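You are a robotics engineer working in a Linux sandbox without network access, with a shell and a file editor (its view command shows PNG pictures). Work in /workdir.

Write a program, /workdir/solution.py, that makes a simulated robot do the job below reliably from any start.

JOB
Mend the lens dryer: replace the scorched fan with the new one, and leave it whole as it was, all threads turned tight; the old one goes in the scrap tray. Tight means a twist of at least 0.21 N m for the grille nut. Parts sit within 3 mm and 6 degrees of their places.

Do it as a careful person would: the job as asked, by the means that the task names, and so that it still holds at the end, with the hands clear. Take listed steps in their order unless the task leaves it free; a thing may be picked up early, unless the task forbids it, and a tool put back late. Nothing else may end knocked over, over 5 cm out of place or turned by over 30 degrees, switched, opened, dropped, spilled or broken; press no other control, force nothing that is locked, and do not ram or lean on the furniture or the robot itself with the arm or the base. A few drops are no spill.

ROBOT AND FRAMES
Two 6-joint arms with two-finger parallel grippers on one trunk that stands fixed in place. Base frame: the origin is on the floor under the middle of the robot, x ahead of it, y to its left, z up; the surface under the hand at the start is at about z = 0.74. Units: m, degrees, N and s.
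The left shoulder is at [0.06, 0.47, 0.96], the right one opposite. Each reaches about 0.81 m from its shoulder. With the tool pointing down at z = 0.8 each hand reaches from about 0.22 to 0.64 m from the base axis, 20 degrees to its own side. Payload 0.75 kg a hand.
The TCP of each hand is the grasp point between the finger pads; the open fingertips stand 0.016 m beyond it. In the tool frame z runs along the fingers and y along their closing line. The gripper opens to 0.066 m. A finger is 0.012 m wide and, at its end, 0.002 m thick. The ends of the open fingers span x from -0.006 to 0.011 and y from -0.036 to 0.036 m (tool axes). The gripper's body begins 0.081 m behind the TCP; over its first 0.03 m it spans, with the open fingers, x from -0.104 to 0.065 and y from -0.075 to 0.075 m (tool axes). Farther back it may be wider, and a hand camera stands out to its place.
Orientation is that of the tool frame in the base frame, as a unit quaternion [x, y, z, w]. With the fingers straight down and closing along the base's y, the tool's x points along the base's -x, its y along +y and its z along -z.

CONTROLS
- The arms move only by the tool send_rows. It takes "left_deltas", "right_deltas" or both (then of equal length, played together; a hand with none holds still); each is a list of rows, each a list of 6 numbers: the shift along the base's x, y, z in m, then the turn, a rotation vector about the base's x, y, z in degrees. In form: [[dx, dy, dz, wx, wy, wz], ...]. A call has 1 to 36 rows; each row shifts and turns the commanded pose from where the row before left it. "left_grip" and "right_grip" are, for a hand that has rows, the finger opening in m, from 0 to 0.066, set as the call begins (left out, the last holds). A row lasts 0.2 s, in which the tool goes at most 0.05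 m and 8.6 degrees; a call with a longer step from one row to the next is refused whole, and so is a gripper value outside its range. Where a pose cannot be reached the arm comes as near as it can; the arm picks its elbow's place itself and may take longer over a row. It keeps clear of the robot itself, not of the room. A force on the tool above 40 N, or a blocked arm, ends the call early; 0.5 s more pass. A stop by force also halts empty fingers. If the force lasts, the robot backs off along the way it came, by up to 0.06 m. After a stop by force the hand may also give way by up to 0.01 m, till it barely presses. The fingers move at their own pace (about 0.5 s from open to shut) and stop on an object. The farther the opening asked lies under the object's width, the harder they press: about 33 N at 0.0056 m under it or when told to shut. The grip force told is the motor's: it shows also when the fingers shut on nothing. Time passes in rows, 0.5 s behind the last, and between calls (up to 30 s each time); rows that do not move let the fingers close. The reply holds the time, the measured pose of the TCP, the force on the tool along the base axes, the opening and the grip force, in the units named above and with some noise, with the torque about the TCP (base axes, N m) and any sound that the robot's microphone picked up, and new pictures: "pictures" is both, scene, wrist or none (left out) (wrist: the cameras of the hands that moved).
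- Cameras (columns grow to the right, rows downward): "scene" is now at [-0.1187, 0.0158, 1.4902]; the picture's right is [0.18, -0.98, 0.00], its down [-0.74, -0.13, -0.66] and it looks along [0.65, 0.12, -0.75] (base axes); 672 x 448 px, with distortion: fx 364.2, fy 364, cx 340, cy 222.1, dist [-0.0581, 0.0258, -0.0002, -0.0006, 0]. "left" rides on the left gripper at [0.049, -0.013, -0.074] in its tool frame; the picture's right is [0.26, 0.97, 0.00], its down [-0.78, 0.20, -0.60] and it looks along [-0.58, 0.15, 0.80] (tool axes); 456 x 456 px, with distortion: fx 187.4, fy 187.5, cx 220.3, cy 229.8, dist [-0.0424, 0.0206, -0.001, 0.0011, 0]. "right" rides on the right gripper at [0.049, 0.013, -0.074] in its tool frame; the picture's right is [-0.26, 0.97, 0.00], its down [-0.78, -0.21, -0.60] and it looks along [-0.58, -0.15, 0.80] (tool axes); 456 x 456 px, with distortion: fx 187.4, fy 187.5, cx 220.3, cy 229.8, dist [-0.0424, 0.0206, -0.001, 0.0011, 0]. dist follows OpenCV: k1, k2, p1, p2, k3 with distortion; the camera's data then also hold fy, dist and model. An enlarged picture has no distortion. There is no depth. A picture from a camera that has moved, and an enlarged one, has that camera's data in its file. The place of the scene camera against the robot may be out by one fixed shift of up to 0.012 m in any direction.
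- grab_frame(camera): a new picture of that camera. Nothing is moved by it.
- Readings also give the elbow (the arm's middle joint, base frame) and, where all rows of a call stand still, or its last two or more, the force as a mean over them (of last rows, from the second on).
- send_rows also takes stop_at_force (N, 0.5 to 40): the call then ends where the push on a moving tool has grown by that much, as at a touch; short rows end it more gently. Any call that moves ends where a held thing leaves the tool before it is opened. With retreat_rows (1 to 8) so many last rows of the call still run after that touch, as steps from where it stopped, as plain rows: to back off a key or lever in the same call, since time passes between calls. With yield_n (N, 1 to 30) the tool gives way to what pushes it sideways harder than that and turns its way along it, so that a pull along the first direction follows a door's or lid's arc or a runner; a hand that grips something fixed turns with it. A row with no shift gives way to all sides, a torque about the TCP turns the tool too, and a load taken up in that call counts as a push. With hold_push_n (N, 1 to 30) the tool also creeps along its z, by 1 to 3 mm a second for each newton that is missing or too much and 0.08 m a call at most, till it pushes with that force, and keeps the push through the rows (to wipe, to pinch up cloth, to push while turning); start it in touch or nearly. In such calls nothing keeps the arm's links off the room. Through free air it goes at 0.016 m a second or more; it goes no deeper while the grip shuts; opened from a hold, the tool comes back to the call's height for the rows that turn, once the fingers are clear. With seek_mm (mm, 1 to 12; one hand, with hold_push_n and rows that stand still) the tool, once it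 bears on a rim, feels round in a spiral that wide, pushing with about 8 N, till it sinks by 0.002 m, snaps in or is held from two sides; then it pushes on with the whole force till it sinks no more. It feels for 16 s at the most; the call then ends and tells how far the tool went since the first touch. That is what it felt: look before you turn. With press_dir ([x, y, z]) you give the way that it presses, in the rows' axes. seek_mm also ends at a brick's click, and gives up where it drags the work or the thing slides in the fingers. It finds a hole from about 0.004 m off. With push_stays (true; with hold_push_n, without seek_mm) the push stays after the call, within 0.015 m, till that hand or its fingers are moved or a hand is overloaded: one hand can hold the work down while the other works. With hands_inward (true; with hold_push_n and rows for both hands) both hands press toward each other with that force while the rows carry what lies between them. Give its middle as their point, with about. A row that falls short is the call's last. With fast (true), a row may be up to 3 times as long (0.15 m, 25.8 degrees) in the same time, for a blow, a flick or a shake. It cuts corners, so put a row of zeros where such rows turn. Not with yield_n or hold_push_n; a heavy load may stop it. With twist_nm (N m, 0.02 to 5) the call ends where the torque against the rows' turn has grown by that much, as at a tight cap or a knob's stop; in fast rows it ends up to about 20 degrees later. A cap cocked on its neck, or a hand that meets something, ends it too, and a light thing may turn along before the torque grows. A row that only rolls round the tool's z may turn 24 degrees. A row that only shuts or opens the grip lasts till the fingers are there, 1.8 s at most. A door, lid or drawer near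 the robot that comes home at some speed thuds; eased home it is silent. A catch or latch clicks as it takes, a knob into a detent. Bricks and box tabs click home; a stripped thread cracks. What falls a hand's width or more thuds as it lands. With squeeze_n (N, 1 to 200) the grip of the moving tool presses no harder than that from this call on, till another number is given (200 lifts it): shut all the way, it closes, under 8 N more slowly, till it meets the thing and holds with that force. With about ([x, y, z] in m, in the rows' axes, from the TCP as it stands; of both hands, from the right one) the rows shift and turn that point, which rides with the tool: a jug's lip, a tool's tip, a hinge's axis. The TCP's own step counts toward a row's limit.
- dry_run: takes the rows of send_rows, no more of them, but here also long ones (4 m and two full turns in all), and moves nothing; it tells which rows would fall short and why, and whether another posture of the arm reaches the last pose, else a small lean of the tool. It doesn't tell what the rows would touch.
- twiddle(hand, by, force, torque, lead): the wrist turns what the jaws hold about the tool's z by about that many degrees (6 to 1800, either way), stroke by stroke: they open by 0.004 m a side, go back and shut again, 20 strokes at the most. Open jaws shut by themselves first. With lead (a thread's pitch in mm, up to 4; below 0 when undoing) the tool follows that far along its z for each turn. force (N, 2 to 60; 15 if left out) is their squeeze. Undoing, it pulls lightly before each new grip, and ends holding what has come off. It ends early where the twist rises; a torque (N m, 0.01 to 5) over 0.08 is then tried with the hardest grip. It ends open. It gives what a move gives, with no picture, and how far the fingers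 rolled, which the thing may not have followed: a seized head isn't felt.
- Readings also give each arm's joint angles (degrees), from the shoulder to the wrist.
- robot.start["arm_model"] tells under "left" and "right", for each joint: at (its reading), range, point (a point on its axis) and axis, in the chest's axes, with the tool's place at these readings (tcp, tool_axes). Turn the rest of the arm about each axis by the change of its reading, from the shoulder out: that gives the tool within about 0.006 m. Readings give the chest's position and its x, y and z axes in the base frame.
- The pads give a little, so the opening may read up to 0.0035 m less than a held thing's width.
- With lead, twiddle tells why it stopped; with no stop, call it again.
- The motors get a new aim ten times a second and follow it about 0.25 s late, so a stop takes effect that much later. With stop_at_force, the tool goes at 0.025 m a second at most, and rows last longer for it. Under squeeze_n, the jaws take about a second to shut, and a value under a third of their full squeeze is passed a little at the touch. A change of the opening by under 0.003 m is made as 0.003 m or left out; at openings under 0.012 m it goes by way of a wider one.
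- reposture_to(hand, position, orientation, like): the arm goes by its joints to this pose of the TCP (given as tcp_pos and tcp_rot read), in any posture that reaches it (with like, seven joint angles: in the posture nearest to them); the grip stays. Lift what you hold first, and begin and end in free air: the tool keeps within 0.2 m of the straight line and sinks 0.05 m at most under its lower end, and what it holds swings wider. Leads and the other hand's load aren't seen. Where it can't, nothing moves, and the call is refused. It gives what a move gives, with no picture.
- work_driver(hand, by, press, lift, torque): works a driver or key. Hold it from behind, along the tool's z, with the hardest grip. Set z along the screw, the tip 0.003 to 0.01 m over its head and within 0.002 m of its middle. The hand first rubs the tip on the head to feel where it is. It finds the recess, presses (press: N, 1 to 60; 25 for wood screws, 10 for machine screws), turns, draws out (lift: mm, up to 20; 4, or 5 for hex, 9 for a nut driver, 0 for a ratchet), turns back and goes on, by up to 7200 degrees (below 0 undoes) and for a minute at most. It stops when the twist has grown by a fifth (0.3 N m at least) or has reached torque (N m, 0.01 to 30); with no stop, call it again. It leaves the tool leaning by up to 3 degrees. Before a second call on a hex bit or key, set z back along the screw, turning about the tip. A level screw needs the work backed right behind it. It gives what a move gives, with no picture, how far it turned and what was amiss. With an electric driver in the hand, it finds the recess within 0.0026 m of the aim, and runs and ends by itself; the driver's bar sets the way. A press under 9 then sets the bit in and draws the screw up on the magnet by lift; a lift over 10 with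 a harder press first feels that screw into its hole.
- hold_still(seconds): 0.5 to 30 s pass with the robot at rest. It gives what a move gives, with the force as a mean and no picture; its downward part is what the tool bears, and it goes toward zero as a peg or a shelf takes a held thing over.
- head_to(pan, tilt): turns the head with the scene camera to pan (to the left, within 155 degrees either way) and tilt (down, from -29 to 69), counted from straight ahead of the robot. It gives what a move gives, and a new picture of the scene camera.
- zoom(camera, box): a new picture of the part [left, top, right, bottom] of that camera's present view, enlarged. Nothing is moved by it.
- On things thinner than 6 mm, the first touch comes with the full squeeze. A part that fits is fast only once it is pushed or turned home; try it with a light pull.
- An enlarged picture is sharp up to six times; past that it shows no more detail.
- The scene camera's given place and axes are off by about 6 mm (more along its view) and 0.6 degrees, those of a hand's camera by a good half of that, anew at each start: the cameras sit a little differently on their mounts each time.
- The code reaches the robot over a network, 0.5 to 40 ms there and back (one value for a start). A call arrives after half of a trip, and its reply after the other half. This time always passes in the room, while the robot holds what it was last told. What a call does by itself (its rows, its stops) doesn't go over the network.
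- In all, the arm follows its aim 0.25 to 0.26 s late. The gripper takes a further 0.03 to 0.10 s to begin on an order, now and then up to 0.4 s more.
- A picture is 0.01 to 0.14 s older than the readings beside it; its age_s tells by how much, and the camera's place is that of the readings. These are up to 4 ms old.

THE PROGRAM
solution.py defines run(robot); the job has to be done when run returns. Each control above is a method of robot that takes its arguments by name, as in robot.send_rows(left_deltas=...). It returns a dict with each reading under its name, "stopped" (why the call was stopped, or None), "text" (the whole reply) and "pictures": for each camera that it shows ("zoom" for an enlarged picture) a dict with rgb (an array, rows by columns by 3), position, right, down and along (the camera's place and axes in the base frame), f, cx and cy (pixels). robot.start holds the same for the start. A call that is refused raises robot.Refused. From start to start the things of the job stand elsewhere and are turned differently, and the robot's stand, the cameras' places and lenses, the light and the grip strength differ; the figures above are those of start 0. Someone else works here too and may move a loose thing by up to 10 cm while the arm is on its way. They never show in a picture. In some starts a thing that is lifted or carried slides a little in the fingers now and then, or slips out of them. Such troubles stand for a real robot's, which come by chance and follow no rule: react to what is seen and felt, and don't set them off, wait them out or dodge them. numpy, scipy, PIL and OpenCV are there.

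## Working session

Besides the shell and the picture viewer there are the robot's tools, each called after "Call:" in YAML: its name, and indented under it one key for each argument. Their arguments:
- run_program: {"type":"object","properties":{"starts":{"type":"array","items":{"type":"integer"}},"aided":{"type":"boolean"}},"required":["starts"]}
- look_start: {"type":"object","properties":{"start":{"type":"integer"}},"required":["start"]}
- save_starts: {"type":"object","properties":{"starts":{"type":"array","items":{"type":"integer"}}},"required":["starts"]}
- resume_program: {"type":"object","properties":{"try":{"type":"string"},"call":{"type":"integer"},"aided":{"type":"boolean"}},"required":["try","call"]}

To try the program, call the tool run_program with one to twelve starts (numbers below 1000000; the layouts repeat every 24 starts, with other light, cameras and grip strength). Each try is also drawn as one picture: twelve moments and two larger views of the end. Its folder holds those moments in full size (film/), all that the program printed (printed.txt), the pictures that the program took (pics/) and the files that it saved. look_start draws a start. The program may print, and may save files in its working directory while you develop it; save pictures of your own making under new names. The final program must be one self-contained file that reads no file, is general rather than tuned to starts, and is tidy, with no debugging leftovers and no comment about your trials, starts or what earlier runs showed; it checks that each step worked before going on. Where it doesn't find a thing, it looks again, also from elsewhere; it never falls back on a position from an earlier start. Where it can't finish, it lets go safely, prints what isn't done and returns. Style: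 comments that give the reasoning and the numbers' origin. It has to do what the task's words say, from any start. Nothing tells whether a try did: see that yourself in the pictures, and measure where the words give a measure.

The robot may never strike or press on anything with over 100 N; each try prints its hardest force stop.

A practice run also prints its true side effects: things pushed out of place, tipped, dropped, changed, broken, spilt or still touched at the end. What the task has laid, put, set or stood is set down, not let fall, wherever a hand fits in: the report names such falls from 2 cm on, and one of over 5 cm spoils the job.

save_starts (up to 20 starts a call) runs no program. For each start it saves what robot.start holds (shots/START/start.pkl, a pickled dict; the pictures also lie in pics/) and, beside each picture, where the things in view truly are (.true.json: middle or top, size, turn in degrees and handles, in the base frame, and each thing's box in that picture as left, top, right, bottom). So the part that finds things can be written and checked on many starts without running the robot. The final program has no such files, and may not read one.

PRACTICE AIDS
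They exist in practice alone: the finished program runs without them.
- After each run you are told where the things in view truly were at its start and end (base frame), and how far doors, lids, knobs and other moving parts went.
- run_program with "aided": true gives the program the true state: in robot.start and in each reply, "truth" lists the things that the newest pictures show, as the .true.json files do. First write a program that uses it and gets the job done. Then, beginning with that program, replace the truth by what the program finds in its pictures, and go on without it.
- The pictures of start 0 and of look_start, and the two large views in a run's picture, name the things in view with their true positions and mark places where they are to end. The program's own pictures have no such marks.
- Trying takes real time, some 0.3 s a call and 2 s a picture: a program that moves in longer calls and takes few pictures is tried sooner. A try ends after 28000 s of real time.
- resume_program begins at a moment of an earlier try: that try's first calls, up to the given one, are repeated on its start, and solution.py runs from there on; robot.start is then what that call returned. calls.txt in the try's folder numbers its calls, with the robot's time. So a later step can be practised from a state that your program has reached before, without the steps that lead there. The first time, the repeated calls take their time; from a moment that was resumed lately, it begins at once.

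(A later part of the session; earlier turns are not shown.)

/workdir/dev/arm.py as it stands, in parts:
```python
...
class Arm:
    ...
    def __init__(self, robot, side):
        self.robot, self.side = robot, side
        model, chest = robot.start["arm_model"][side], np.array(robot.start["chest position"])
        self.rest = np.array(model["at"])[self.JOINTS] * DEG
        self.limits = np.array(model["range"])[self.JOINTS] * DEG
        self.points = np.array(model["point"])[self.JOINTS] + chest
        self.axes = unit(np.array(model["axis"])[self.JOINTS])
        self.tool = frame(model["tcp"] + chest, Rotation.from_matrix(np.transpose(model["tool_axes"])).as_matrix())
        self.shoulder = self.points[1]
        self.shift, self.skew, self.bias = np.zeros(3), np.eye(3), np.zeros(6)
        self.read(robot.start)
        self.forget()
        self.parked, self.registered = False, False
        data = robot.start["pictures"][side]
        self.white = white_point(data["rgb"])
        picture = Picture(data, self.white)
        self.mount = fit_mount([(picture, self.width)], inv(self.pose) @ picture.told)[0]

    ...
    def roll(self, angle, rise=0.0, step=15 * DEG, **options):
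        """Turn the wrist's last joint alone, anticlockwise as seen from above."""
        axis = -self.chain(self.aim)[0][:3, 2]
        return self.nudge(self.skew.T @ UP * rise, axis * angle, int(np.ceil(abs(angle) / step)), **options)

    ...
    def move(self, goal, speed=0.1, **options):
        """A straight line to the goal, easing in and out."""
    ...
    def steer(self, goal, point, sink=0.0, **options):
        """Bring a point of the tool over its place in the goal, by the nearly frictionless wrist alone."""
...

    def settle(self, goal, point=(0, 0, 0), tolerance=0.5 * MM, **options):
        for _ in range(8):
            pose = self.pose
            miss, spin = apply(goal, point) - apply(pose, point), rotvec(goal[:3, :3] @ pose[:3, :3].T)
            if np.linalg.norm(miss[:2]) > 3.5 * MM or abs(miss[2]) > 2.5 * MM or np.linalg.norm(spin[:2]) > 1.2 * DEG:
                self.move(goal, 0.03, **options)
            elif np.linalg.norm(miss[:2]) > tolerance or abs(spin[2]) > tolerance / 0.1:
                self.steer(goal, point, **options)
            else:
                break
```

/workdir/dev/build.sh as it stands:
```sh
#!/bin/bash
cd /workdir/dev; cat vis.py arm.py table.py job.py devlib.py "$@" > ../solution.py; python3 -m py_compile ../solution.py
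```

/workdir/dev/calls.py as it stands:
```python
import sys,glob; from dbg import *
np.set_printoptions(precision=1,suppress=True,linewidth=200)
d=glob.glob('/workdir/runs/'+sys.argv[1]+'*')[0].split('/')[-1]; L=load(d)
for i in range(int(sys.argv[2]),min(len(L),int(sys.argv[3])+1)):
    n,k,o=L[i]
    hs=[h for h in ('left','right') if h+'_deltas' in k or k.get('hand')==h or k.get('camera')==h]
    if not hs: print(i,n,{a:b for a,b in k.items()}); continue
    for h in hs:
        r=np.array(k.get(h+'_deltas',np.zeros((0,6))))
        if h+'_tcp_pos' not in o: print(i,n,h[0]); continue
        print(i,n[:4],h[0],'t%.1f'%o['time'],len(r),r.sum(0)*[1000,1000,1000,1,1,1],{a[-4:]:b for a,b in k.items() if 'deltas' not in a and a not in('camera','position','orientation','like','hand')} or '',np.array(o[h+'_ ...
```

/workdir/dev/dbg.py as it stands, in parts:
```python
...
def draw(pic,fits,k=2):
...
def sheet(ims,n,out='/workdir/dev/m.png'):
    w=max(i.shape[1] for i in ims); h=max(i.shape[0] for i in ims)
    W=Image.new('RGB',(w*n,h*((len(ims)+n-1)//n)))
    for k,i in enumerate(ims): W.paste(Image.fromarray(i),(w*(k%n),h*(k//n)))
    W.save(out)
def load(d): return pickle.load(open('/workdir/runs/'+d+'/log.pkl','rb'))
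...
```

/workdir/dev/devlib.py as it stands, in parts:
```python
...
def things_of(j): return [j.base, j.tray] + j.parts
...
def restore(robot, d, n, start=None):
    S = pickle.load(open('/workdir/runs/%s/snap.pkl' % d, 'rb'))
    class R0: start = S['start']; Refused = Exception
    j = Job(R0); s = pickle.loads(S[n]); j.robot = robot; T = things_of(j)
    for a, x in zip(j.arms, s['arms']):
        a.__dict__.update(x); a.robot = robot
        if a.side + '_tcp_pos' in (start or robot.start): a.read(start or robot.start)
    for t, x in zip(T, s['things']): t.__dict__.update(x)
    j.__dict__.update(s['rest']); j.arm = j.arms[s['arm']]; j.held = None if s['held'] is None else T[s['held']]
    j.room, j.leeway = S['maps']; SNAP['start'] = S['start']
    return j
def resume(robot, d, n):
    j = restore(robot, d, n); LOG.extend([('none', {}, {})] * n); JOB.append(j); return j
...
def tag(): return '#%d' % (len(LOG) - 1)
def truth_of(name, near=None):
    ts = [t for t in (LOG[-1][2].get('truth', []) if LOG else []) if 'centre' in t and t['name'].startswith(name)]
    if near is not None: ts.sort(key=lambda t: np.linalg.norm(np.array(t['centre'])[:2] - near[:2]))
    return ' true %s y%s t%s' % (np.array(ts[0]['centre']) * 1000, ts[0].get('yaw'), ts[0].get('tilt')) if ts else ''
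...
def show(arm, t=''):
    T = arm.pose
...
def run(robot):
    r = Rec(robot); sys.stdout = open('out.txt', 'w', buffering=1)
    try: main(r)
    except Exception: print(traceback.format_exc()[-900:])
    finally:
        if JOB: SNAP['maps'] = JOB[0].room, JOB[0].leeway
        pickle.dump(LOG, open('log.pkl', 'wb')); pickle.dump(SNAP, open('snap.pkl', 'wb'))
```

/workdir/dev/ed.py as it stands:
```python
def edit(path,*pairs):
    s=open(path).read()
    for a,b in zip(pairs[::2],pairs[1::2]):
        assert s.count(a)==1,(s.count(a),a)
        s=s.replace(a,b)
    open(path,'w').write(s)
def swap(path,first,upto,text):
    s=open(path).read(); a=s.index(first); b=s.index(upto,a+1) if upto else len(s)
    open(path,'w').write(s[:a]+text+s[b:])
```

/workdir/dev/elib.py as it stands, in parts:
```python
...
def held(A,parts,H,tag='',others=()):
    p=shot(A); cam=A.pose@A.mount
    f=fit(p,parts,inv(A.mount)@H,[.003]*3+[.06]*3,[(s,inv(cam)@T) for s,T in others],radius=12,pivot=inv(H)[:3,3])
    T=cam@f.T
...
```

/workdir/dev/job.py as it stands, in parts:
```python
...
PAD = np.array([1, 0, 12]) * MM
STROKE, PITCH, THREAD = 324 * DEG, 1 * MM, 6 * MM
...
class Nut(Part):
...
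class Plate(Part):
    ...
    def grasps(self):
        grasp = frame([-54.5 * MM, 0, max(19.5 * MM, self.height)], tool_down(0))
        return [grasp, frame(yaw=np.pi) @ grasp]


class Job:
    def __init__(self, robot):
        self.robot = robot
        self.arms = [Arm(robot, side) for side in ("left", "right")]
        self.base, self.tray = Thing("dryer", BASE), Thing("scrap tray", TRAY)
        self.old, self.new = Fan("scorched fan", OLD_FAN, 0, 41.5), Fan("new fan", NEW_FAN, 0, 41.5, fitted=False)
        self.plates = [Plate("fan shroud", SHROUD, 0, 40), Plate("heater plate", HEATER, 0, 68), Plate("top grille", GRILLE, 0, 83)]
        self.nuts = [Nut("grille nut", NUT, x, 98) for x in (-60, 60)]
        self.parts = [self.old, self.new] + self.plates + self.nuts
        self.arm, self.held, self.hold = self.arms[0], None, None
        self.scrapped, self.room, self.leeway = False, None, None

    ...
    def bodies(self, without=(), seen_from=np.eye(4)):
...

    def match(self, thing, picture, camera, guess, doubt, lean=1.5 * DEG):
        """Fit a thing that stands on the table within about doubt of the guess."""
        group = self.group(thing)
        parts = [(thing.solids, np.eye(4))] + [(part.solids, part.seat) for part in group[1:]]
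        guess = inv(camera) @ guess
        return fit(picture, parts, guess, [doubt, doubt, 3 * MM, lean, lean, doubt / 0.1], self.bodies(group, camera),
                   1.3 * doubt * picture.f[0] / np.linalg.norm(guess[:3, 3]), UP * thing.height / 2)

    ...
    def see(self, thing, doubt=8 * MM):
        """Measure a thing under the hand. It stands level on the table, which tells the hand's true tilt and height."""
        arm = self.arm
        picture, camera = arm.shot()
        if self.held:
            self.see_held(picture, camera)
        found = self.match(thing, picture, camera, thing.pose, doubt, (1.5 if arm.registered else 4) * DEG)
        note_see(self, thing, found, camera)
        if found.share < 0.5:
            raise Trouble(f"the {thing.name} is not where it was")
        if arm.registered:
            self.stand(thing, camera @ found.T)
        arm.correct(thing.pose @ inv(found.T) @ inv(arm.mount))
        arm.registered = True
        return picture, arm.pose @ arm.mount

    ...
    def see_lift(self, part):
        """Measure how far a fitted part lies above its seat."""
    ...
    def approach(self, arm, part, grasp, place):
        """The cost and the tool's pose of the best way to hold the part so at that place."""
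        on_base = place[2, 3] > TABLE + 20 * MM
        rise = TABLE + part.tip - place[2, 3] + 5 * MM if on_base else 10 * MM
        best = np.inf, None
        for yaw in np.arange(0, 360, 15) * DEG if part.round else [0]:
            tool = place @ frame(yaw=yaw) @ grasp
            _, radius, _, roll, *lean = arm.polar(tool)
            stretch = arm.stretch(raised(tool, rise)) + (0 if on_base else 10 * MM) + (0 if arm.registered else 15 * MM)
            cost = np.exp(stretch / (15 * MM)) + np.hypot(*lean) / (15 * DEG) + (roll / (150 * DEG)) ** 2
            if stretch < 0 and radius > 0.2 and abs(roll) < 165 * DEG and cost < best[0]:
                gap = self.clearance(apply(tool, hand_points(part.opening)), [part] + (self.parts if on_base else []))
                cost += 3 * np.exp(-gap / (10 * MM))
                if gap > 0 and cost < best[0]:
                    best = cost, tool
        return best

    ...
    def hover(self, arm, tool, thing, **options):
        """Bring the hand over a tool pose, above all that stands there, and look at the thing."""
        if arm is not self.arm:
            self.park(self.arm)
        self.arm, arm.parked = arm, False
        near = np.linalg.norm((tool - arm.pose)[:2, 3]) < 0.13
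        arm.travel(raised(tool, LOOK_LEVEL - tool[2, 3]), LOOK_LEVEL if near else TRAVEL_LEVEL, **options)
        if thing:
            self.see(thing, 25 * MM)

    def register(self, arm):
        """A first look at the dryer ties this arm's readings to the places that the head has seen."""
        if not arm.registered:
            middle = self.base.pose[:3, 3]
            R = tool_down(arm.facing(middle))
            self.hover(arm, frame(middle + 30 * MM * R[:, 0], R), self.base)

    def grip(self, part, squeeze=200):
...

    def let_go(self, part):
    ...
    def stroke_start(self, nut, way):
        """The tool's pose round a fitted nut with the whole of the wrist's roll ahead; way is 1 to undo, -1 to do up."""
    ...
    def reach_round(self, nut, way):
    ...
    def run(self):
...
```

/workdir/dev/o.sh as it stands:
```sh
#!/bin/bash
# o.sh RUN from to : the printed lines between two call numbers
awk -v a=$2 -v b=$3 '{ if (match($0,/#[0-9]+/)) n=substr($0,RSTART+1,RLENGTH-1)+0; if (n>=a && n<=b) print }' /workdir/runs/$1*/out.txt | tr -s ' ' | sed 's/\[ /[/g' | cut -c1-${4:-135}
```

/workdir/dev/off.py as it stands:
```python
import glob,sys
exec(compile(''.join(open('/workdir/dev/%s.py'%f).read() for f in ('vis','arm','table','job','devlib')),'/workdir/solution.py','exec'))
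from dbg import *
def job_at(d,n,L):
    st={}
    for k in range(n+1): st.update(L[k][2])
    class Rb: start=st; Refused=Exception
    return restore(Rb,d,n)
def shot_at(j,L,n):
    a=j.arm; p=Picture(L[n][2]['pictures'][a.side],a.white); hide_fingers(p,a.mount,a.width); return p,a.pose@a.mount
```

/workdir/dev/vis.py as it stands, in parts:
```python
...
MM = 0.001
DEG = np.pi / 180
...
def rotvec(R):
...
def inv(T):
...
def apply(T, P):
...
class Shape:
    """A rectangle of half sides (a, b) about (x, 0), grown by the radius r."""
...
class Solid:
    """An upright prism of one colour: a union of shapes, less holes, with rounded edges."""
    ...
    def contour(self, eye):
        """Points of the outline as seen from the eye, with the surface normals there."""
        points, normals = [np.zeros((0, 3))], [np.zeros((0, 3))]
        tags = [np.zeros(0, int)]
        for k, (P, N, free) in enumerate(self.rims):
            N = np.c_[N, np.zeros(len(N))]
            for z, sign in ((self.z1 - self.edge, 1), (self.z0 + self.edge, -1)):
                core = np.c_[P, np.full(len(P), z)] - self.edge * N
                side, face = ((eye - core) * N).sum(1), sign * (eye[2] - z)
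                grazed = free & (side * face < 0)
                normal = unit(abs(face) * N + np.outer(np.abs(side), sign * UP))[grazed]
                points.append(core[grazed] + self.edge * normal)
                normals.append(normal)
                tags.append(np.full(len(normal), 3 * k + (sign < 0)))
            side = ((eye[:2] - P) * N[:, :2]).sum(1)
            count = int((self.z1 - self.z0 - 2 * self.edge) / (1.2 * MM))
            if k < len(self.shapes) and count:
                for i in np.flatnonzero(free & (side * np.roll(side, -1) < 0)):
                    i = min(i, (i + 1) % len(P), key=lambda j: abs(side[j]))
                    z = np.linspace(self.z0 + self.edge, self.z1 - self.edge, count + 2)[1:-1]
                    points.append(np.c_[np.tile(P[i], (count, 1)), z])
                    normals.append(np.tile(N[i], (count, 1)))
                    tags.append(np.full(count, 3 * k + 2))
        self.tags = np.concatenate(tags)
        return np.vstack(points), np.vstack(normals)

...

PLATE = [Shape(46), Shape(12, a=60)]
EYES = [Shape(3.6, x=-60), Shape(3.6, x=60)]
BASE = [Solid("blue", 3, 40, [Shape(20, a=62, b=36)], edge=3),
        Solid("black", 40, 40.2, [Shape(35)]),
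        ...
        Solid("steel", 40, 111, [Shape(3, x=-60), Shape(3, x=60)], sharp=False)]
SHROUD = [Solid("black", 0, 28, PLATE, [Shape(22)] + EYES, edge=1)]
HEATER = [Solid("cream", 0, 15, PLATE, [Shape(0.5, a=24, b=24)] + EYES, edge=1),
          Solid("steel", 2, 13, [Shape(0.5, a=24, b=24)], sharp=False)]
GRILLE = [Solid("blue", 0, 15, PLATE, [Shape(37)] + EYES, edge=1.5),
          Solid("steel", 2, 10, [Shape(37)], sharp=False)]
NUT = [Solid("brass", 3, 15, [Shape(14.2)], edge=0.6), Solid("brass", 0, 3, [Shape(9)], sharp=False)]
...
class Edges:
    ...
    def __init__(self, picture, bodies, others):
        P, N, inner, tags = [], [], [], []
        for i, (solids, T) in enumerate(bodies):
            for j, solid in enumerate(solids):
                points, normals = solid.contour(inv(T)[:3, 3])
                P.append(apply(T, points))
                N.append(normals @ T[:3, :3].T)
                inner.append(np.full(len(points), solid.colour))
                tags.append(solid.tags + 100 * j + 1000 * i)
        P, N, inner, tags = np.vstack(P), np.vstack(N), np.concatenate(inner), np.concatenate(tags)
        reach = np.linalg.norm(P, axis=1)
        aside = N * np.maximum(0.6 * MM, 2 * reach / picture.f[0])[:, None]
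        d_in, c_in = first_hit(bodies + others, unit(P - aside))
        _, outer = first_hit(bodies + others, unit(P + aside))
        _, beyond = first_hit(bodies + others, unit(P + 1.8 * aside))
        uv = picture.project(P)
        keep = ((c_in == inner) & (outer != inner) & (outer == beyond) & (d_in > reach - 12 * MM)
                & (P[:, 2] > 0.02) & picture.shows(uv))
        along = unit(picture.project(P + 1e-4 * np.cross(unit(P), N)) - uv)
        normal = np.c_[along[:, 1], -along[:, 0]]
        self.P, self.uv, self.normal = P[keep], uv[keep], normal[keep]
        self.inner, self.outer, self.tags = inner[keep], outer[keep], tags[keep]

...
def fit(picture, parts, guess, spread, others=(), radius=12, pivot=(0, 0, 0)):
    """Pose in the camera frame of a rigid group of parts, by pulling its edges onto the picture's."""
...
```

View /workdir/dev/m.png

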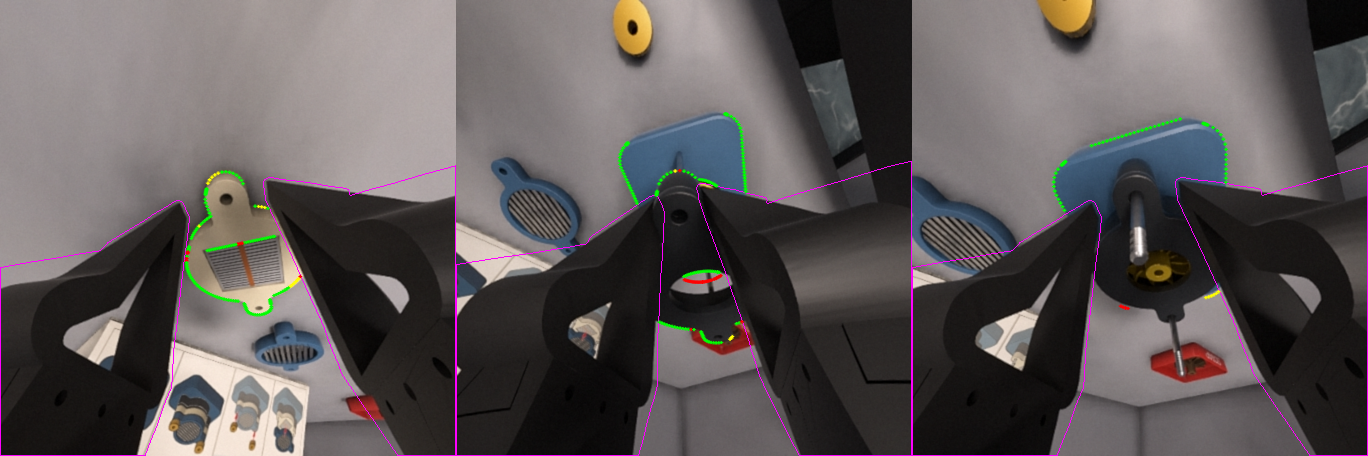

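```bash
cd /workdir/dev; python3 - <<'E'
from ed import *
edit('vis.py','(d_in > reach - 12 * MM)','(d_in > reach - 45 * MM)',
'SHROUD = [Solid("black", 0, 28, PLATE, [Shape(22)] + EYES, edge=1)]','''SHROUD = [Solid("black", 0, 28, PLATE, [Shape(38)] + EYES, edge=1),
          Solid("black", 25, 28, [Shape(40)], [Shape(22)], edge=0.5)]''')
E
cat > b6.py <<'E'
from off import *
import re
R={}; ims=[]
for d in [x.split('/')[-1] for p in sys.argv[1:] for x in glob.glob('/workdir/runs/'+p+'*')]:
    L=load(d)
    for l in open('/workdir/runs/%s/out.txt'%d):
        m=re.match(r'\s+#(\d+) (see|held) ([a-z ]+) ',l)
        if not m or m[3]=='dryer': continue
        n=int(m[1]); j=job_at(d,n,L); p,cam=shot_at(j,L,n)
        if m[2]=='held':
            f=fit(p,[(j.held.solids,np.eye(4))],inv(j.arm.mount)@j.hold,[2*MM]*3+[2*DEG]*3,j.bodies([j.held],cam),pivot=apply(inv(j.hold),PAD))
        else:
            th=min([t for t in things_of(j) if t.name==m[3] and t.pose is not None],key=lambda t:np.linalg.norm((t.pose-j.arm.pose)[:2,3])); f=j.match(th,p,cam,th.pose,15*MM)
        if not f.count: continue
        e=f.edges; mm=f.miss*np.linalg.norm(e.P,axis=1)/p.f[0]*1000
        k=(m[2],m[3])
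        if k not in R and 'shroud' in m[3] or (k not in R and m[2]=='held' and m[3] in('heater plate','top grille','grille nut','new fan')): ims.append(draw(p,[f],3)[480:1130,470:900])
        for t in np.unique(e.tags): R.setdefault(k,{}).setdefault(t,[]).append(((e.tags==t).sum(),f.good[e.tags==t].mean(),np.median(mm[e.tags==t])))
for k,v in sorted(R.items()): print(k,' '.join('%d:n%d g%.1f %.2f'%(t,*np.mean(x,0)) for t,x in sorted(v.items())))
sheet([cv2.resize(i,None,fx=.6,fy=.6,interpolation=cv2.INTER_AREA) for i in ims],6)
E
python3 b6.py 022
```

```text
('held', 'fan shroud') 0:n16 g0.9 0.16 3:n21 g0.9 -0.07 4:n11 g0.8 0.06 5:n8 g0.8 -0.16 7:n25 g0.8 -0.21 9:n13 g0.6 0.54 12:n13 g0.0 -0.50 103:n34 g0.9 -0.02 104:n9 g0.3 1.36
('held', 'grille nut') 0:n39 g0.9 -0.03 1:n31 g1.0 -0.06
('held', 'heater plate') 0:n16 g1.0 0.22 3:n24 g1.0 -0.08 4:n12 g1.0 -0.02 5:n3 g1.0 0.07 6:n23 g0.8 -0.08 9:n13 g0.2 0.23 12:n14 g1.0 0.02
('held', 'new fan') 0:n49 g0.8 0.01 1:n30 g1.0 -0.02 2:n4 g1.0 0.09
('held', 'scorched fan') 0:n37 g0.8 0.03 1:n37 g1.0 -0.01 2:n3 g0.7 1.43
('held', 'top grille') 0:n15 g0.9 0.03 3:n21 g0.9 -0.12 4:n10 g0.7 0.54 5:n5 g1.0 -0.05 6:n16 g1.0 0.04 9:n11 g0.8 0.33 12:n11 g0.7 0.23
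('see', 'fan shroud') 0:n42 g0.9 0.13 1:n22 g0.8 -0.29 2:n25 g0.5 -0.85 3:n26 g0.8 -0.05 4:n18 g0.9 -0.17 5:n40 g0.7 -0.25 7:n29 g0.5 1.15 103:n55 g0.1 -0.25 104:n34 g0.1 -0.25
('see', 'grille nut') 0:n65 g1.0 -0.01 1:n46 g1.0 -0.05 2:n18 g1.0 -0.03
('see', 'heater plate') 0:n50 g1.0 0.27 1:n21 g0.6 -1.11 2:n15 g0.9 0.22 3:n31 g1.0 -0.23 4:n16 g0.6 -1.21 5:n18 g1.0 -0.13 6:n34 g0.9 -0.34 7:n37 g0.0 -3.67 9:n13 g0.0 -0.59 10:n15 g0.0 -1.58
('see', 'new fan') 0:n85 g0.9 0.00 1:n33 g1.0 -0.06 2:n4 g1.0 0.08
('see', 'scrap tray') 0:n102 g0.9 -0.02 4:n7 g0.4 -1.55
('see', 'top grille') 0:n40 g0.9 0.29 1:n14 g0.6 0.60 3:n28 g1.0 -0.23 4:n18 g0.7 0.63 5:n19 g1.0 0.02 6:n42 g0.8 0.15 7:n7 g0.6 1.04
```

View /workdir/dev/m.png

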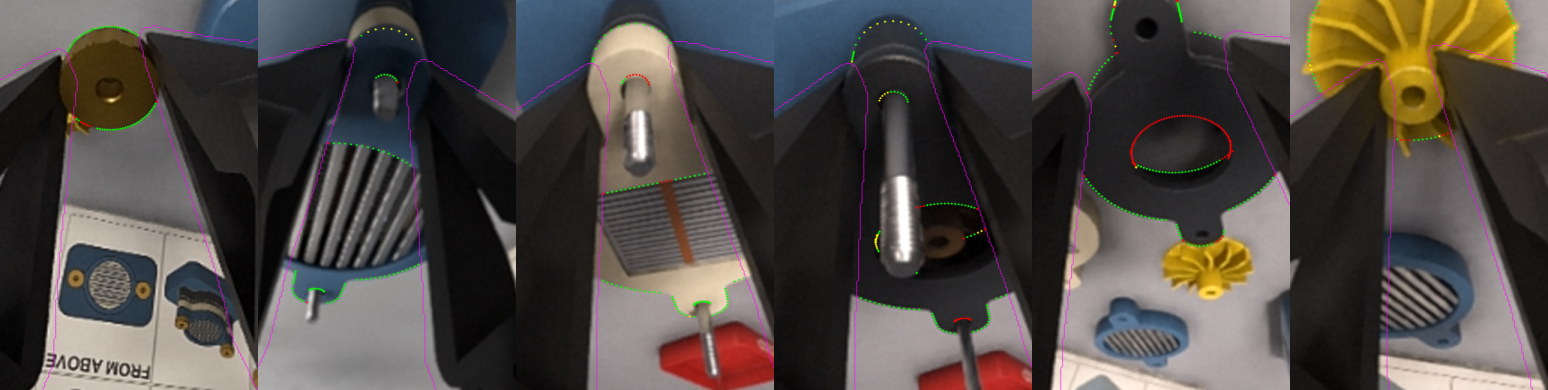

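```bash
cd /workdir/dev; python3 - <<'E'
from ed import *
edit('vis.py','''SHROUD = [Solid("black", 0, 28, PLATE, [Shape(38)] + EYES, edge=1),
          Solid("black", 25, 28, [Shape(40)], [Shape(22)], edge=0.5)]''','SHROUD = [Solid("black", 0, 28, PLATE, edge=1)]',
'EYES = [Shape(3.6, x=-60), Shape(3.6, x=60)]\n','','b=24)] + EYES','b=24)]','[Shape(37)] + EYES','[Shape(37)]',
'grazed = free & (side * face < 0)','grazed = free & (side * face < 0) & (sign > 0 or k < len(self.shapes))',
'PLATE = [Shape(46),','PLATE = [Shape(46.2),')
edit('arm.py','self.parked, self.registered = False, False','self.parked, self.corrections = False, {}')
swap('arm.py','    def settle',None,'''    def settle(self, goal, point, tolerance):
        """Bring a point of the tool to its place in the goal, in free air. It tells whether the air was free."""
        for _ in range(8):
            if self.force[2] > 10:
                return False
            pose = self.pose
            miss, spin = apply(goal, point) - apply(pose, point), rotvec(goal[:3, :3] @ pose[:3, :3].T)
            if np.linalg.norm(miss[:2]) > 3.5 * MM or abs(miss[2]) > 1.8 * MM or np.linalg.norm(spin[:2]) > 1.2 * DEG:
                self.move(goal, 0.03)
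            elif np.linalg.norm(miss[:2]) > tolerance or abs(spin[2]) > tolerance / 0.1:
                self.steer(goal, point)
            else:
                break
        return True
''')
edit('job.py','max(19.5 * MM, self.height)','max(23 * MM, self.height)',
'(0 if arm.registered else 15 * MM)','(0 if arm.corrections else 15 * MM)',
'[doubt, doubt, 3 * MM, lean, lean, doubt / 0.1]','[doubt, doubt, 1 * MM + 0.08 * lean, lean, lean, doubt / 0.1]',
'''        found = self.match(thing, picture, camera, thing.pose, doubt, (1.5 if arm.registered else 4) * DEG)
''','''        lean = 0.5 if thing.name in arm.corrections else 1.5 if arm.corrections else 4
        found = self.match(thing, picture, camera, thing.pose, doubt, lean * DEG)
''','        if arm.registered:\n            self.stand','        if arm.corrections:\n            self.stand',
'        arm.registered = True\n','        arm.corrections[thing.name] = arm.shift, arm.skew\n',
'        if not arm.registered:','        if not arm.corrections:',
'''        near = np.linalg.norm((tool - arm.pose)[:2, 3]) < 0.13
''','''        if thing and thing.name in arm.corrections:
            arm.shift, arm.skew = arm.corrections[thing.name]
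        near = np.linalg.norm((tool - arm.pose)[:2, 3]) < 0.13
''',
'[Nut("grille nut", NUT, x, 98) for x in (-60, 60)]','[Nut("first grille nut", NUT, -60, 98), Nut("second grille nut", NUT, 60, 98)]')
edit('devlib.py',"t['name'].startswith(name)","t['name'].startswith(name.replace('first ','').replace('second ',''))",
"        a.__dict__.update(x); a.robot = robot\n","        a.__dict__.update(x); a.robot = robot\n        if x.get('registered') and not a.corrections: a.corrections = {'x': 0}\n",
"print(traceback.format_exc()[-900:])","print('\\n'.join(l for l in traceback.format_exc().split('\\n') if l.strip(' ~^'))[-500:])")
E
cat > r.py <<'E'
def main(robot):
    j=resume(robot,'022_start26',277); j.nuts[0].name='first grille nut'; j.nuts[1].name='second grille nut'; j.run()
E
./build.sh r.py
```

```text
(no output)
```

Call:
resume_program:
  try: "022_start26"
  call: 277
  aided: true

```text
start 26: the program ran to its end; ended at 513 s after 100 calls; force stops 1, the hardest at 40 N; side effects: none; picture: runs/023_start26/film.png
truly, at the start (base frame, m): dryer base middle [0.339, 0.016, 0.795], turned -118.0 degrees; new fan middle [0.37, -0.16, 0.752], turned 104.0 degrees; fan shroud middle [0.339, 0.016, 0.794], turned -118.0 degrees; heater plate middle [0.339, 0.016, 0.815], turned -118.0 degrees; top grille middle [0.339, 0.016, 0.83], turned -118.0 degrees; grille nut middle [0.367, 0.07, 0.845], turned -118.0 degrees; grille nut middle [0.311, -0.037, 0.845], turned -118.0 degrees; scrap top [0.497, 0.34, 0.744], turned -90.0 degrees; scrap tray middle [0.497, 0.34, 0.752], turned -90.0 degrees; leaflet middle [0.682, -0.082, 0.873], turned -84.0 degrees
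truly, at the end (base frame, m): dryer base middle [0.335, 0.012, 0.795], turned -116.0 degrees; new fan middle [0.336, 0.012, 0.794], turned 122.0 degrees; fan shroud middle [0.335, 0.011, 0.794], turned -116.0 degrees; heater plate middle [0.335, 0.012, 0.815], turned -116.0 degrees; top grille middle [0.335, 0.012, 0.83], turned -116.0 degrees; grille nut middle [0.281, 0.157, 0.747], turned 51.0 degrees; grille nut middle [0.309, -0.042, 0.851], turned 89.0 degrees; scorched fan middle [0.495, 0.342, 0.756], turned -43.0 degrees; scrap top [0.497, 0.34, 0.744], turned -90.0 degrees; scrap tray middle [0.497, 0.34, 0.752], turned -90.0 degrees; leaflet middle [0.682, -0.082, 0.873], turned -84.0 degrees
truly, parts that move: yellow show sunglasses left temple turns from 88 (shut) to 0 (open) degrees: -0 at the start, -0 to -0 on the way, -0 at the end
```

```bash
cd /workdir/runs; ../dev/o.sh 023 277 400 | grep -vE "sink|down.*down" | awk '/ down /{c++; if(c%3) next} 1' | head -80
```

```text
#277 STEP put_on heater plate t424
 #279 see heater plate 0.91/193 [421.3 -277.7 -1.8] y64.8 tilt [-0.2 -0.6] true [424.0 -280.0 747.0] y-117.0 t0
 #281 see heater plate 0.89/161 [422.5 -271.9 1.0] y65.4 tilt [0.2 -0.0] true [424.0 -280.0 747.0] y-117.0 t0
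 #284 gripped r [400.8 -321.7 761.6] tilt [0.2 0.1] az 65.3 F [3.0 0.6 0.2] Tz 0.00 w 23.4
 #285 held heater plate 0.89/68 pad at [-2.2 -0.7 -0.5] [-0.2 -0.2 -0.7] org [-56.7 0.1 22.3] ax [0.2 -0.2]
 #287 held heater plate 0.92/73 pad at [2.2 0.4 -1.9] [-0.4 0.4 0.0] org [-54.5 0.5 20.8] ax [-0.2 -0.7]
 #287 see dryer 0.99/123 [338.6 17.2 2.2] y64.4 tilt [-0.2 -0.8] true [335.0 12.0 795.0] y-116.0 t0
 #289 held heater plate 0.89/70 pad at [0.3 0.1 -0.6] [-0.2 0.3 0.0] org [-54.1 0.6 20.5] ax [-0.4 -0.8]
 #289 see dryer 1.00/123 [338.0 16.8 0.2] y64.5 tilt [-0.0 -0.1] true [335.0 12.0 795.0] y-116.0 t0
 #291 held heater plate 0.86/61 pad at [0.1 0.0 -0.2] [-0.2 0.1 -0.0] org [-54.0 0.6 20.4] ax [-0.5 -1.0]
 #291 see dryer 1.00/121 [337.4 17.4 0.3] y64.8 tilt [-0.1 -0.2] true [335.0 12.0 795.0] y-116.0 t0
 #299 aligned [-1.3 0.2 47.1 -1.3 0.2 46.5] tilt [0.3 0.1] F [1.6 2.3 -3.1] w23.4
 #307 held heater plate 0.86/66 pad at [0.1 0.0 -0.1] [0.1 -0.1 0.0] org [-53.9 0.6 20.1] ax [-0.4 -0.9]
 #307 entered [1.4 0.8 33.0 1.4 0.9 35.1] tilt [-1.0 -0.2] F [0.6 2.8 2.0] w23.4
 #310 down [1.9 1.2 -0.7 1.9 1.6 1.3] tilt [-1.0 0.1] F [0.6 1.9 9.2] w23.4
 #314 see dryer 1.00/111 [337.0 18.6 0.4] y64.9 tilt [-0.2 -0.2] true [335.0 12.0 795.0] y-116.0 t0
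 lift -1.95 (0.93)
#314 STEP put_on top grille t458
 #316 see top grille 0.97/217 [491.3 -96.5 -3.3] y64.2 tilt [0.7 1.4] true [492.0 -97.0 747.0] y-116.0 t0
 #318 see top grille 0.97/182 [491.5 -91.8 -0.3] y64.9 tilt [0.2 0.3] true [492.0 -97.0 747.0] y-116.0 t0
 #322 gripped r [468.1 -140.9 761.4] tilt [0.1 -0.2] az 64.7 F [4.3 2.3 0.4] Tz 0.05 w 23.1
 #323 held top grille 0.99/71 pad at [-0.5 -0.3 -2.8] [-0.1 0.2 0.6] org [-55.0 -0.8 20.3] ax [-0.2 -0.1]
 #325 held top grille 0.95/60 pad at [0.2 0.1 -0.4] [-0.2 4.0 -0.3] org [-54.1 -0.5 23.8] ax [-4.2 -0.3]
 #325 see dryer 0.99/170 [337.3 15.5 -0.7] y64.3 tilt [-0.1 0.2] true [335.0 12.0 795.0] y-116.0 t0
 #327 held top grille 0.92/60 pad at [0.4 0.1 -0.6] [0.0 0.3 0.0] org [-53.6 -0.4 23.4] ax [-4.4 -0.3]
 #327 see dryer 0.99/169 [336.4 17.6 0.1] y64.8 tilt [-0.1 -0.0] true [335.0 12.0 795.0] y-116.0 t0
 #329 held top grille 0.88/52 pad at [0.1 0.0 -0.1] [-0.1 0.0 -0.0] org [-53.5 -0.3 23.3] ax [-4.5 -0.3]
 #329 see dryer 0.99/161 [336.4 17.7 0.2] y64.7 tilt [0.1 -0.0] true [335.0 12.0 795.0] y-116.0 t0
 #337 aligned [1.1 -0.2 32.4 1.1 -0.4 32.6] tilt [-0.1 -0.1] F [2.2 5.5 -2.8] w23.1
 #345 held top grille 0.81/51 pad at [0.2 -0.1 -0.4] [-0.2 0.2 -0.1] org [-53.3 -0.4 23.1] ax [-4.6 -0.5]
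 #345 entered [1.1 0.0 18.9 1.1 0.5 19.3] tilt [-0.2 -0.4] F [0.7 2.9 2.4] w23.1
 #347 down [1.7 0.0 1.2 1.7 0.8 2.2] tilt [-0.5 -0.4] F [0.9 1.2 12.2] w23.1
 #350 see dryer 0.99/143 [336.0 18.7 0.4] y64.8 tilt [0.1 -0.1] true [335.0 12.0 795.0] y-116.0 t0
 lift -1.42 (0.86)
#350 STEP put_on first grille nut t491
 #352 see first grille nut 1.00/130 [281.6 -126.3 0.5] y29.7 tilt [-0.1 0.2] true [279.0 -128.0 747.0] y54.0 t0
 #354 see first grille nut 0.98/128 [281.8 -121.8 -0.7] y29.7 tilt [-0.0 0.0] true [279.0 -128.0 747.0] y54.0 t0
 #360 gripped r [281.8 -121.1 762.6] tilt [0.1 -0.2] az 29.6 F [-1.7 -4.1 0.0] Tz 0.03 w 26.1
 #361 held first grille nut 0.97/71 pad at [-1.2 -0.1 -1.8] [0.1 -0.0 -0.0] org [-0.2 -0.1 22.2] ax [0.0 0.1]
 #363 held first grille nut 0.87/53 pad at [0.1 -0.1 -0.3] [-0.1 -0.1 0.0] org [-0.2 -0.2 21.9] ax [0.1 0.0]
 #363 see dryer 0.97/187 [337.4 16.0 -2.3] y64.6 tilt [0.1 0.3] true [335.0 12.0 795.0] y-116.0 t0
 #365 held first grille nut 0.92/66 pad at [0.1 0.1 -0.2] [0.0 0.0 -0.0] org [-0.1 -0.2 21.8] ax [0.1 0.1]
 #365 see dryer 1.00/186 [337.4 16.1 -0.4] y64.6 tilt [0.1 0.4] true [335.0 12.0 795.0] y-116.0 t0
 #367 held first grille nut 0.97/70 pad at [0.2 0.1 -0.3] [0.1 0.1 -0.0] org [0.1 -0.1 21.4] ax [0.0 0.2]
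 #367 see dryer 0.96/181 [337.3 16.6 0.3] y64.6 tilt [0.1 0.3] true [335.0 12.0 795.0] y-116.0 t0
 #369 aligned [0.5 -0.1 14.5] tilt [-0.4 -0.2] F [-4.8 -7.9 -0.2] w26.1
 #373 held first grille nut 0.96/69 pad at [-0.0 -0.1 0.0] [-0.0 0.1 0.0] org [0.1 -0.2 21.5] ax [-0.0 0.1]
 #373 entered [0.7 0.4 7.4] tilt [-0.3 -0.4] F [2.8 3.8 6.7] w26.1
 #377 see dryer 0.94/269 [337.2 16.7 -0.3] y64.6 tilt [0.1 0.3] true [335.0 12.0 795.0] y-116.0 t0
 lift 7.37 (0.97)
#377 STEP screw_down first grille nut t513
Traceback (most recent call last):
 File "solution.py", line 1236, in run
 try: main(r)
 File "solution.py", line 1242, in main
 j=resume(robot,'022_start26',277); j.nuts[0].name='first grille nut'; j.nuts[1].name='second grille nut'; j.run()
 File "solution.py", line 1173, in run
 step[0](step[1])
 File "solution.py", line 1151, in screw_down
 raise Trouble("todo")
<run_path>.Trouble: todo
```

```bash
cd /workdir/dev; python3 - <<'E'
from dbg import *
L=load('022_start26')
for i,(n,k,o) in enumerate(L):
    if o.get('stopped') or 'stops so far' in o.get('text',''):
        print(i,n,o.get('stopped'),[l for l in o['text'].split('\n') if 'stop' in l]); 
        break
E
grep '!!' ../runs/022_start26/out.txt | cut -c1-200; tail -2 ../runs/023_start26/calls.txt
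cat > r.py <<'E'
def note_see(*a): pass
def main(robot):
    j=resume(robot,'023_start26',377); nut=j.nuts[0]; j.reach_round(nut,-1); arm=j.arm; rise=.0009
    for k in range(6):
        j.see_lift(nut); print(truth_of('grille nut',arm.pose[:3,3]))
        arm.settle(j.stroke_start(nut,-1),PAD,1.2*MM); j.grip(nut,10)
        s=arm.roll(-STROKE,-rise,twist_nm=.3); show(arm,'turned'); print(arm.reply['right_gripper_force'])
        nut.lift-=rise; j.let_go(nut)
        if s: return
        arm.roll(STROKE,step=20*DEG)
    j.see_lift(nut); print(truth_of('grille nut',arm.pose[:3,3]),tag())
E
./build.sh r.py
```

```text
198 send_rows stopped in row 4 (right hand): the force on the tool passed its limit at 40 N (the readings are from after the stop); the commanded pose is now the measured one ['stops so far: 1, the hardest at 40 N', 'stopped in row 4 (right hand): the force on the tool passed its limit at 40 N (the readings are from after the stop); the commanded pose is now the measured one']
  #198 !! send_rows: stopped in row 4 (right hand): the force on the tool passed its limit at 40 N (the readings are from after the stop); the commanded pose is now the measured one
  #291 !! send_rows: stopped in row 1 (right hand): the force on the tool passed its limit at 50 N (the readings are from after the stop); the commanded pose is now the measured one
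376 512.7 s send_rows
377 512.7 s grab_frame
```

Call:
resume_program:
  try: "023_start26"
  call: 377
  aided: true

```text
start 26: the program ran to its end; ended at 541 s after 18 calls; force stops 0; side effects: ld nut1 is still touched; picture: runs/024_start26/film.png
truly, at the start (base frame, m): dryer base middle [0.339, 0.016, 0.795], turned -118.0 degrees; new fan middle [0.37, -0.16, 0.752], turned 104.0 degrees; fan shroud middle [0.339, 0.016, 0.794], turned -118.0 degrees; heater plate middle [0.339, 0.016, 0.815], turned -118.0 degrees; top grille middle [0.339, 0.016, 0.83], turned -118.0 degrees; grille nut middle [0.367, 0.07, 0.845], turned -118.0 degrees; grille nut middle [0.311, -0.037, 0.845], turned -118.0 degrees; scrap top [0.497, 0.34, 0.744], turned -90.0 degrees; scrap tray middle [0.497, 0.34, 0.752], turned -90.0 degrees; leaflet middle [0.682, -0.082, 0.873], turned -84.0 degrees
truly, at the end (base frame, m): dryer base middle [0.335, 0.01, 0.795], turned -117.0 degrees; fan shroud middle [0.335, 0.009, 0.794], turned -117.0 degrees; heater plate middle [0.335, 0.01, 0.815], turned -117.0 degrees; top grille middle [0.335, 0.01, 0.84], turned -117.0 degrees; grille nut middle [0.281, 0.157, 0.747], turned 51.0 degrees; grille nut middle [0.308, -0.044, 0.851], turned 145.0 degrees; scorched fan middle [0.495, 0.342, 0.756], turned -43.0 degrees; scrap top [0.497, 0.34, 0.744], turned -90.0 degrees; scrap tray middle [0.497, 0.34, 0.752], turned -90.0 degrees; leaflet middle [0.682, -0.082, 0.873], turned -84.0 degrees
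truly, parts that move: yellow show sunglasses left temple turns from 88 (shut) to 0 (open) degrees: -0 at the start, -0 to -0 on the way, -0 at the end
```

```bash
cd /workdir/runs; ../dev/o.sh 024 0 500 200
```

```text
 lift 3.24 (0.41)
 true [309.0 -42.0 851.0] y88.0 t0
 #389 turned r [311.1 -37.3 865.0] tilt [0.1 0.4] az -101.4 F [2.6 2.6 -0.6] Tz 0.06 w 26.4
9.0
 lift 1.66 (0.43)
 true [308.0 -44.0 851.0] y145.0 t0
Traceback (most recent call last):
 File "solution.py", line 1236, in run
 try: main(r)
 File "solution.py", line 1246, in main
 arm.settle(j.stroke_start(nut,-1),PAD,1.2*MM); j.grip(nut,10)
 File "solution.py", line 991, in grip
 raise Trouble(f"the fingers did not close on the {part.name}")
<run_path>.Trouble: the fingers did not close on the first grille nut
```

```bash
cd /workdir/dev; ./o.sh 022_start26 194 201; python3 calls.py 022_start26 197 199 | cut -c1-150;  python3 calls.py 024 378 395 | cut -c1-170; python3 v.py 024 base 379 382 392
```

```text
 #194 draw r [313.1 -31.9 883.0] tilt [-1.1 -2.1] az 65.0 F [-0.1 -0.8 -4.6] Tz -0.08 w 23.1
 #196 held fan shroud 0.65/69 pad at [1.4 0.7 -0.7] [0.4 0.1 0.5] org [-54.4 -0.0 25.0] ax [0.5 0.7]
 #198 !! send_rows: stopped in row 4 (right hand): the force on the tool passed its limit at 40 N (the readings are from after the stop
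 #198 laid r [278.3 -321.0 765.9] tilt [-1.2 -0.6] az 65.1 F [-0.3 0.1 2.5] Tz -0.02 w 23.1
 #201 see fan shroud 0.50/97 [300.0 -274.4 -1.6] y65.4 tilt [1.3 0.9] true [303.0 -279.0 754.0] y-117.0 t0
#201 STEP scrap scorched fan t337
197 send r t333.4 7 [   2.     1.1 -117.8    0.     0.6    0.4]  [ 279.2 -326.4  770.8] F [1.0, 1.1, 3.3] T [-0.09, 0.13, 0.0] w23.1 q6 -24.1 
198 send r t335.2 4 [ -2.8   2.  -14.2   0.1   0.3   0.5]  [ 278.8 -326.4  763.6] F [-0.3, 0.1, 2.5] T [0.01, -0.23, -0.02] w23.1 q6 -24.4 stopped in 
199 send r t336.1 1 [0. 0. 0. 0. 0. 0.] {'ze_n': 200, 'grip': 0.045} [ 278.7 -326.2  763.6] F [-0.8, 0.9, 0.0] T [0.0, -0.05, -0.06] w45.2 q6 -24.6 
378 send r t518.6 25 [ -5.4  -0.5  11.7 -10.1  -5.4 157.1] {'grip': 0.05} [309.3 -41.6 894.1] F [1.4, 1.4, -2.4] T [0.01, -0.01, -0.07] w50.2 q6 -157.3 
379 grab_frame r
380 send r t519.9 3 [ -3.6  -6.5 -28.7  -1.9   1.   -0.5]  [306.9 -45.9 878.5] F [2.3, 0.8, 2.0] T [-0.1, 0.03, 0.06] w50.2 q6 -157.3 
381 send r t521.2 4 [ -0.1  -0.8 -15.3  -0.3   0.1   0. ]  [306.7 -46.9 861.5] F [1.2, 0.9, 2.2] T [-0.04, 0.08, 0.06] w50.2 q6 -157.2 
382 grab_frame r
383 send r t522.1 1 [ 1.5  2.4  0.1  0.7 -0.4 -0.2]  [308.1 -45.9 860.4] F [-0.3, -1.3, 0.7] T [-0.06, 0.13, 0.05] w50.2 q6 -156.5 
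384 send r t523.1 1 [-0.5  1.8 -0.   0.5  0.1  0.5]  [306.8 -42.9 860. ] F [1.3, 2.7, 1.6] T [-0.08, 0.03, 0.05] w50.2 q6 -157.4 
385 send r t524.0 2 [ 2.3  1.4  4.  -0.1 -0.4 -0.4]  [307.2 -45.  859.9] F [-3.2, -6.7, -0.7] T [0.08, -0.01, 0.06] w50.2 q6 -156.9 
386 send r t524.9 2 [ 0.6  0.4  0.7  0.  -0.  -0. ]  [307.  -45.5 860. ] F [-4.3, -7.6, -0.2] T [0.09, 0.0, 0.06] w50.2 q6 -156.9 
387 send r t525.8 2 [ 0.2  1.1  0.5  0.1 -0.1  0.1]  [308.  -44.4 861.6] F [-4.1, -7.9, 0.2] T [0.12, 0.02, 0.04] w50.2 q6 -156.9 
388 send r t527.3 1 [ 0.1 -2.4  3.4  0.1 -0.1 -0.1] {'ze_n': 10, 'grip': 0.0} [307.7 -45.2 862.2] F [0.9, -0.1, -1.0] T [-0.09, 0.02, -0.03] w30.4 q6 -156.9 
389 send r t532.2 22 [   0.    -0.    -0.9   19.4    3.8 -323.4] {'t_nm': 0.3} [309.6 -43.  863.2] F [2.6, 2.6, -0.6] T [0.01, -0.08, 0.06] w26.4 q6 166.2 
390 send r t533.1 1 [0. 0. 0. 0. 0. 0.] {'ze_n': 200, 'grip': 0.05} [309.5 -43.6 863.1] F [2.4, 6.2, -0.1] T [-0.08, 0.08, 0.07] w50.5 q6 166.8 
391 send r t537.3 17 [  0.    0.    0.  -19.4  -3.8 323.4]  [309.2 -43.9 863.1] F [0.4, 0.9, -0.5] T [0.06, -0.04, -0.04] w50.5 q6 -156.7 
392 grab_frame r
393 send r t538.2 1 [-2.9 -0.5 -0.2 -0.2  0.8  0.4]  [306.7 -43.7 863.1] F [1.6, 3.7, -0.6] T [0.02, -0.07, -0.05] w50.5 q6 -157.3 
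394 send r t539.1 1 [ 0.6 -1.5  0.  -0.4 -0.2 -0.2]  [307.4 -44.7 862.4] F [4.2, 4.4, -0.8] T [0.08, 0.0, 0.06] w50.5 q6 -157.2 
395 send r t540.5 1 [ 0.9  0.9  1.7  0.2 -0.1 -0. ] {'ze_n': 10, 'grip': 0.0} [306.3 -45.9 862.7] F [0.5, 0.4, -0.1] T [-0.1, 0.03, -0.06] w30.7 q6 -157.2 
379 [(np.float64(0.7), 80, [0.73, 0.31, 0.8, 0.73, 0.7, 0.49])]
382 [(np.float64(0.64), 67, [0.42, 0.58, 0.82, 0.64, 0.66, 0.74])]
392 [(np.float64(0.77), 73, [0.42, 0.68, 0.87, 0.91, 0.75, 0.82])]
```

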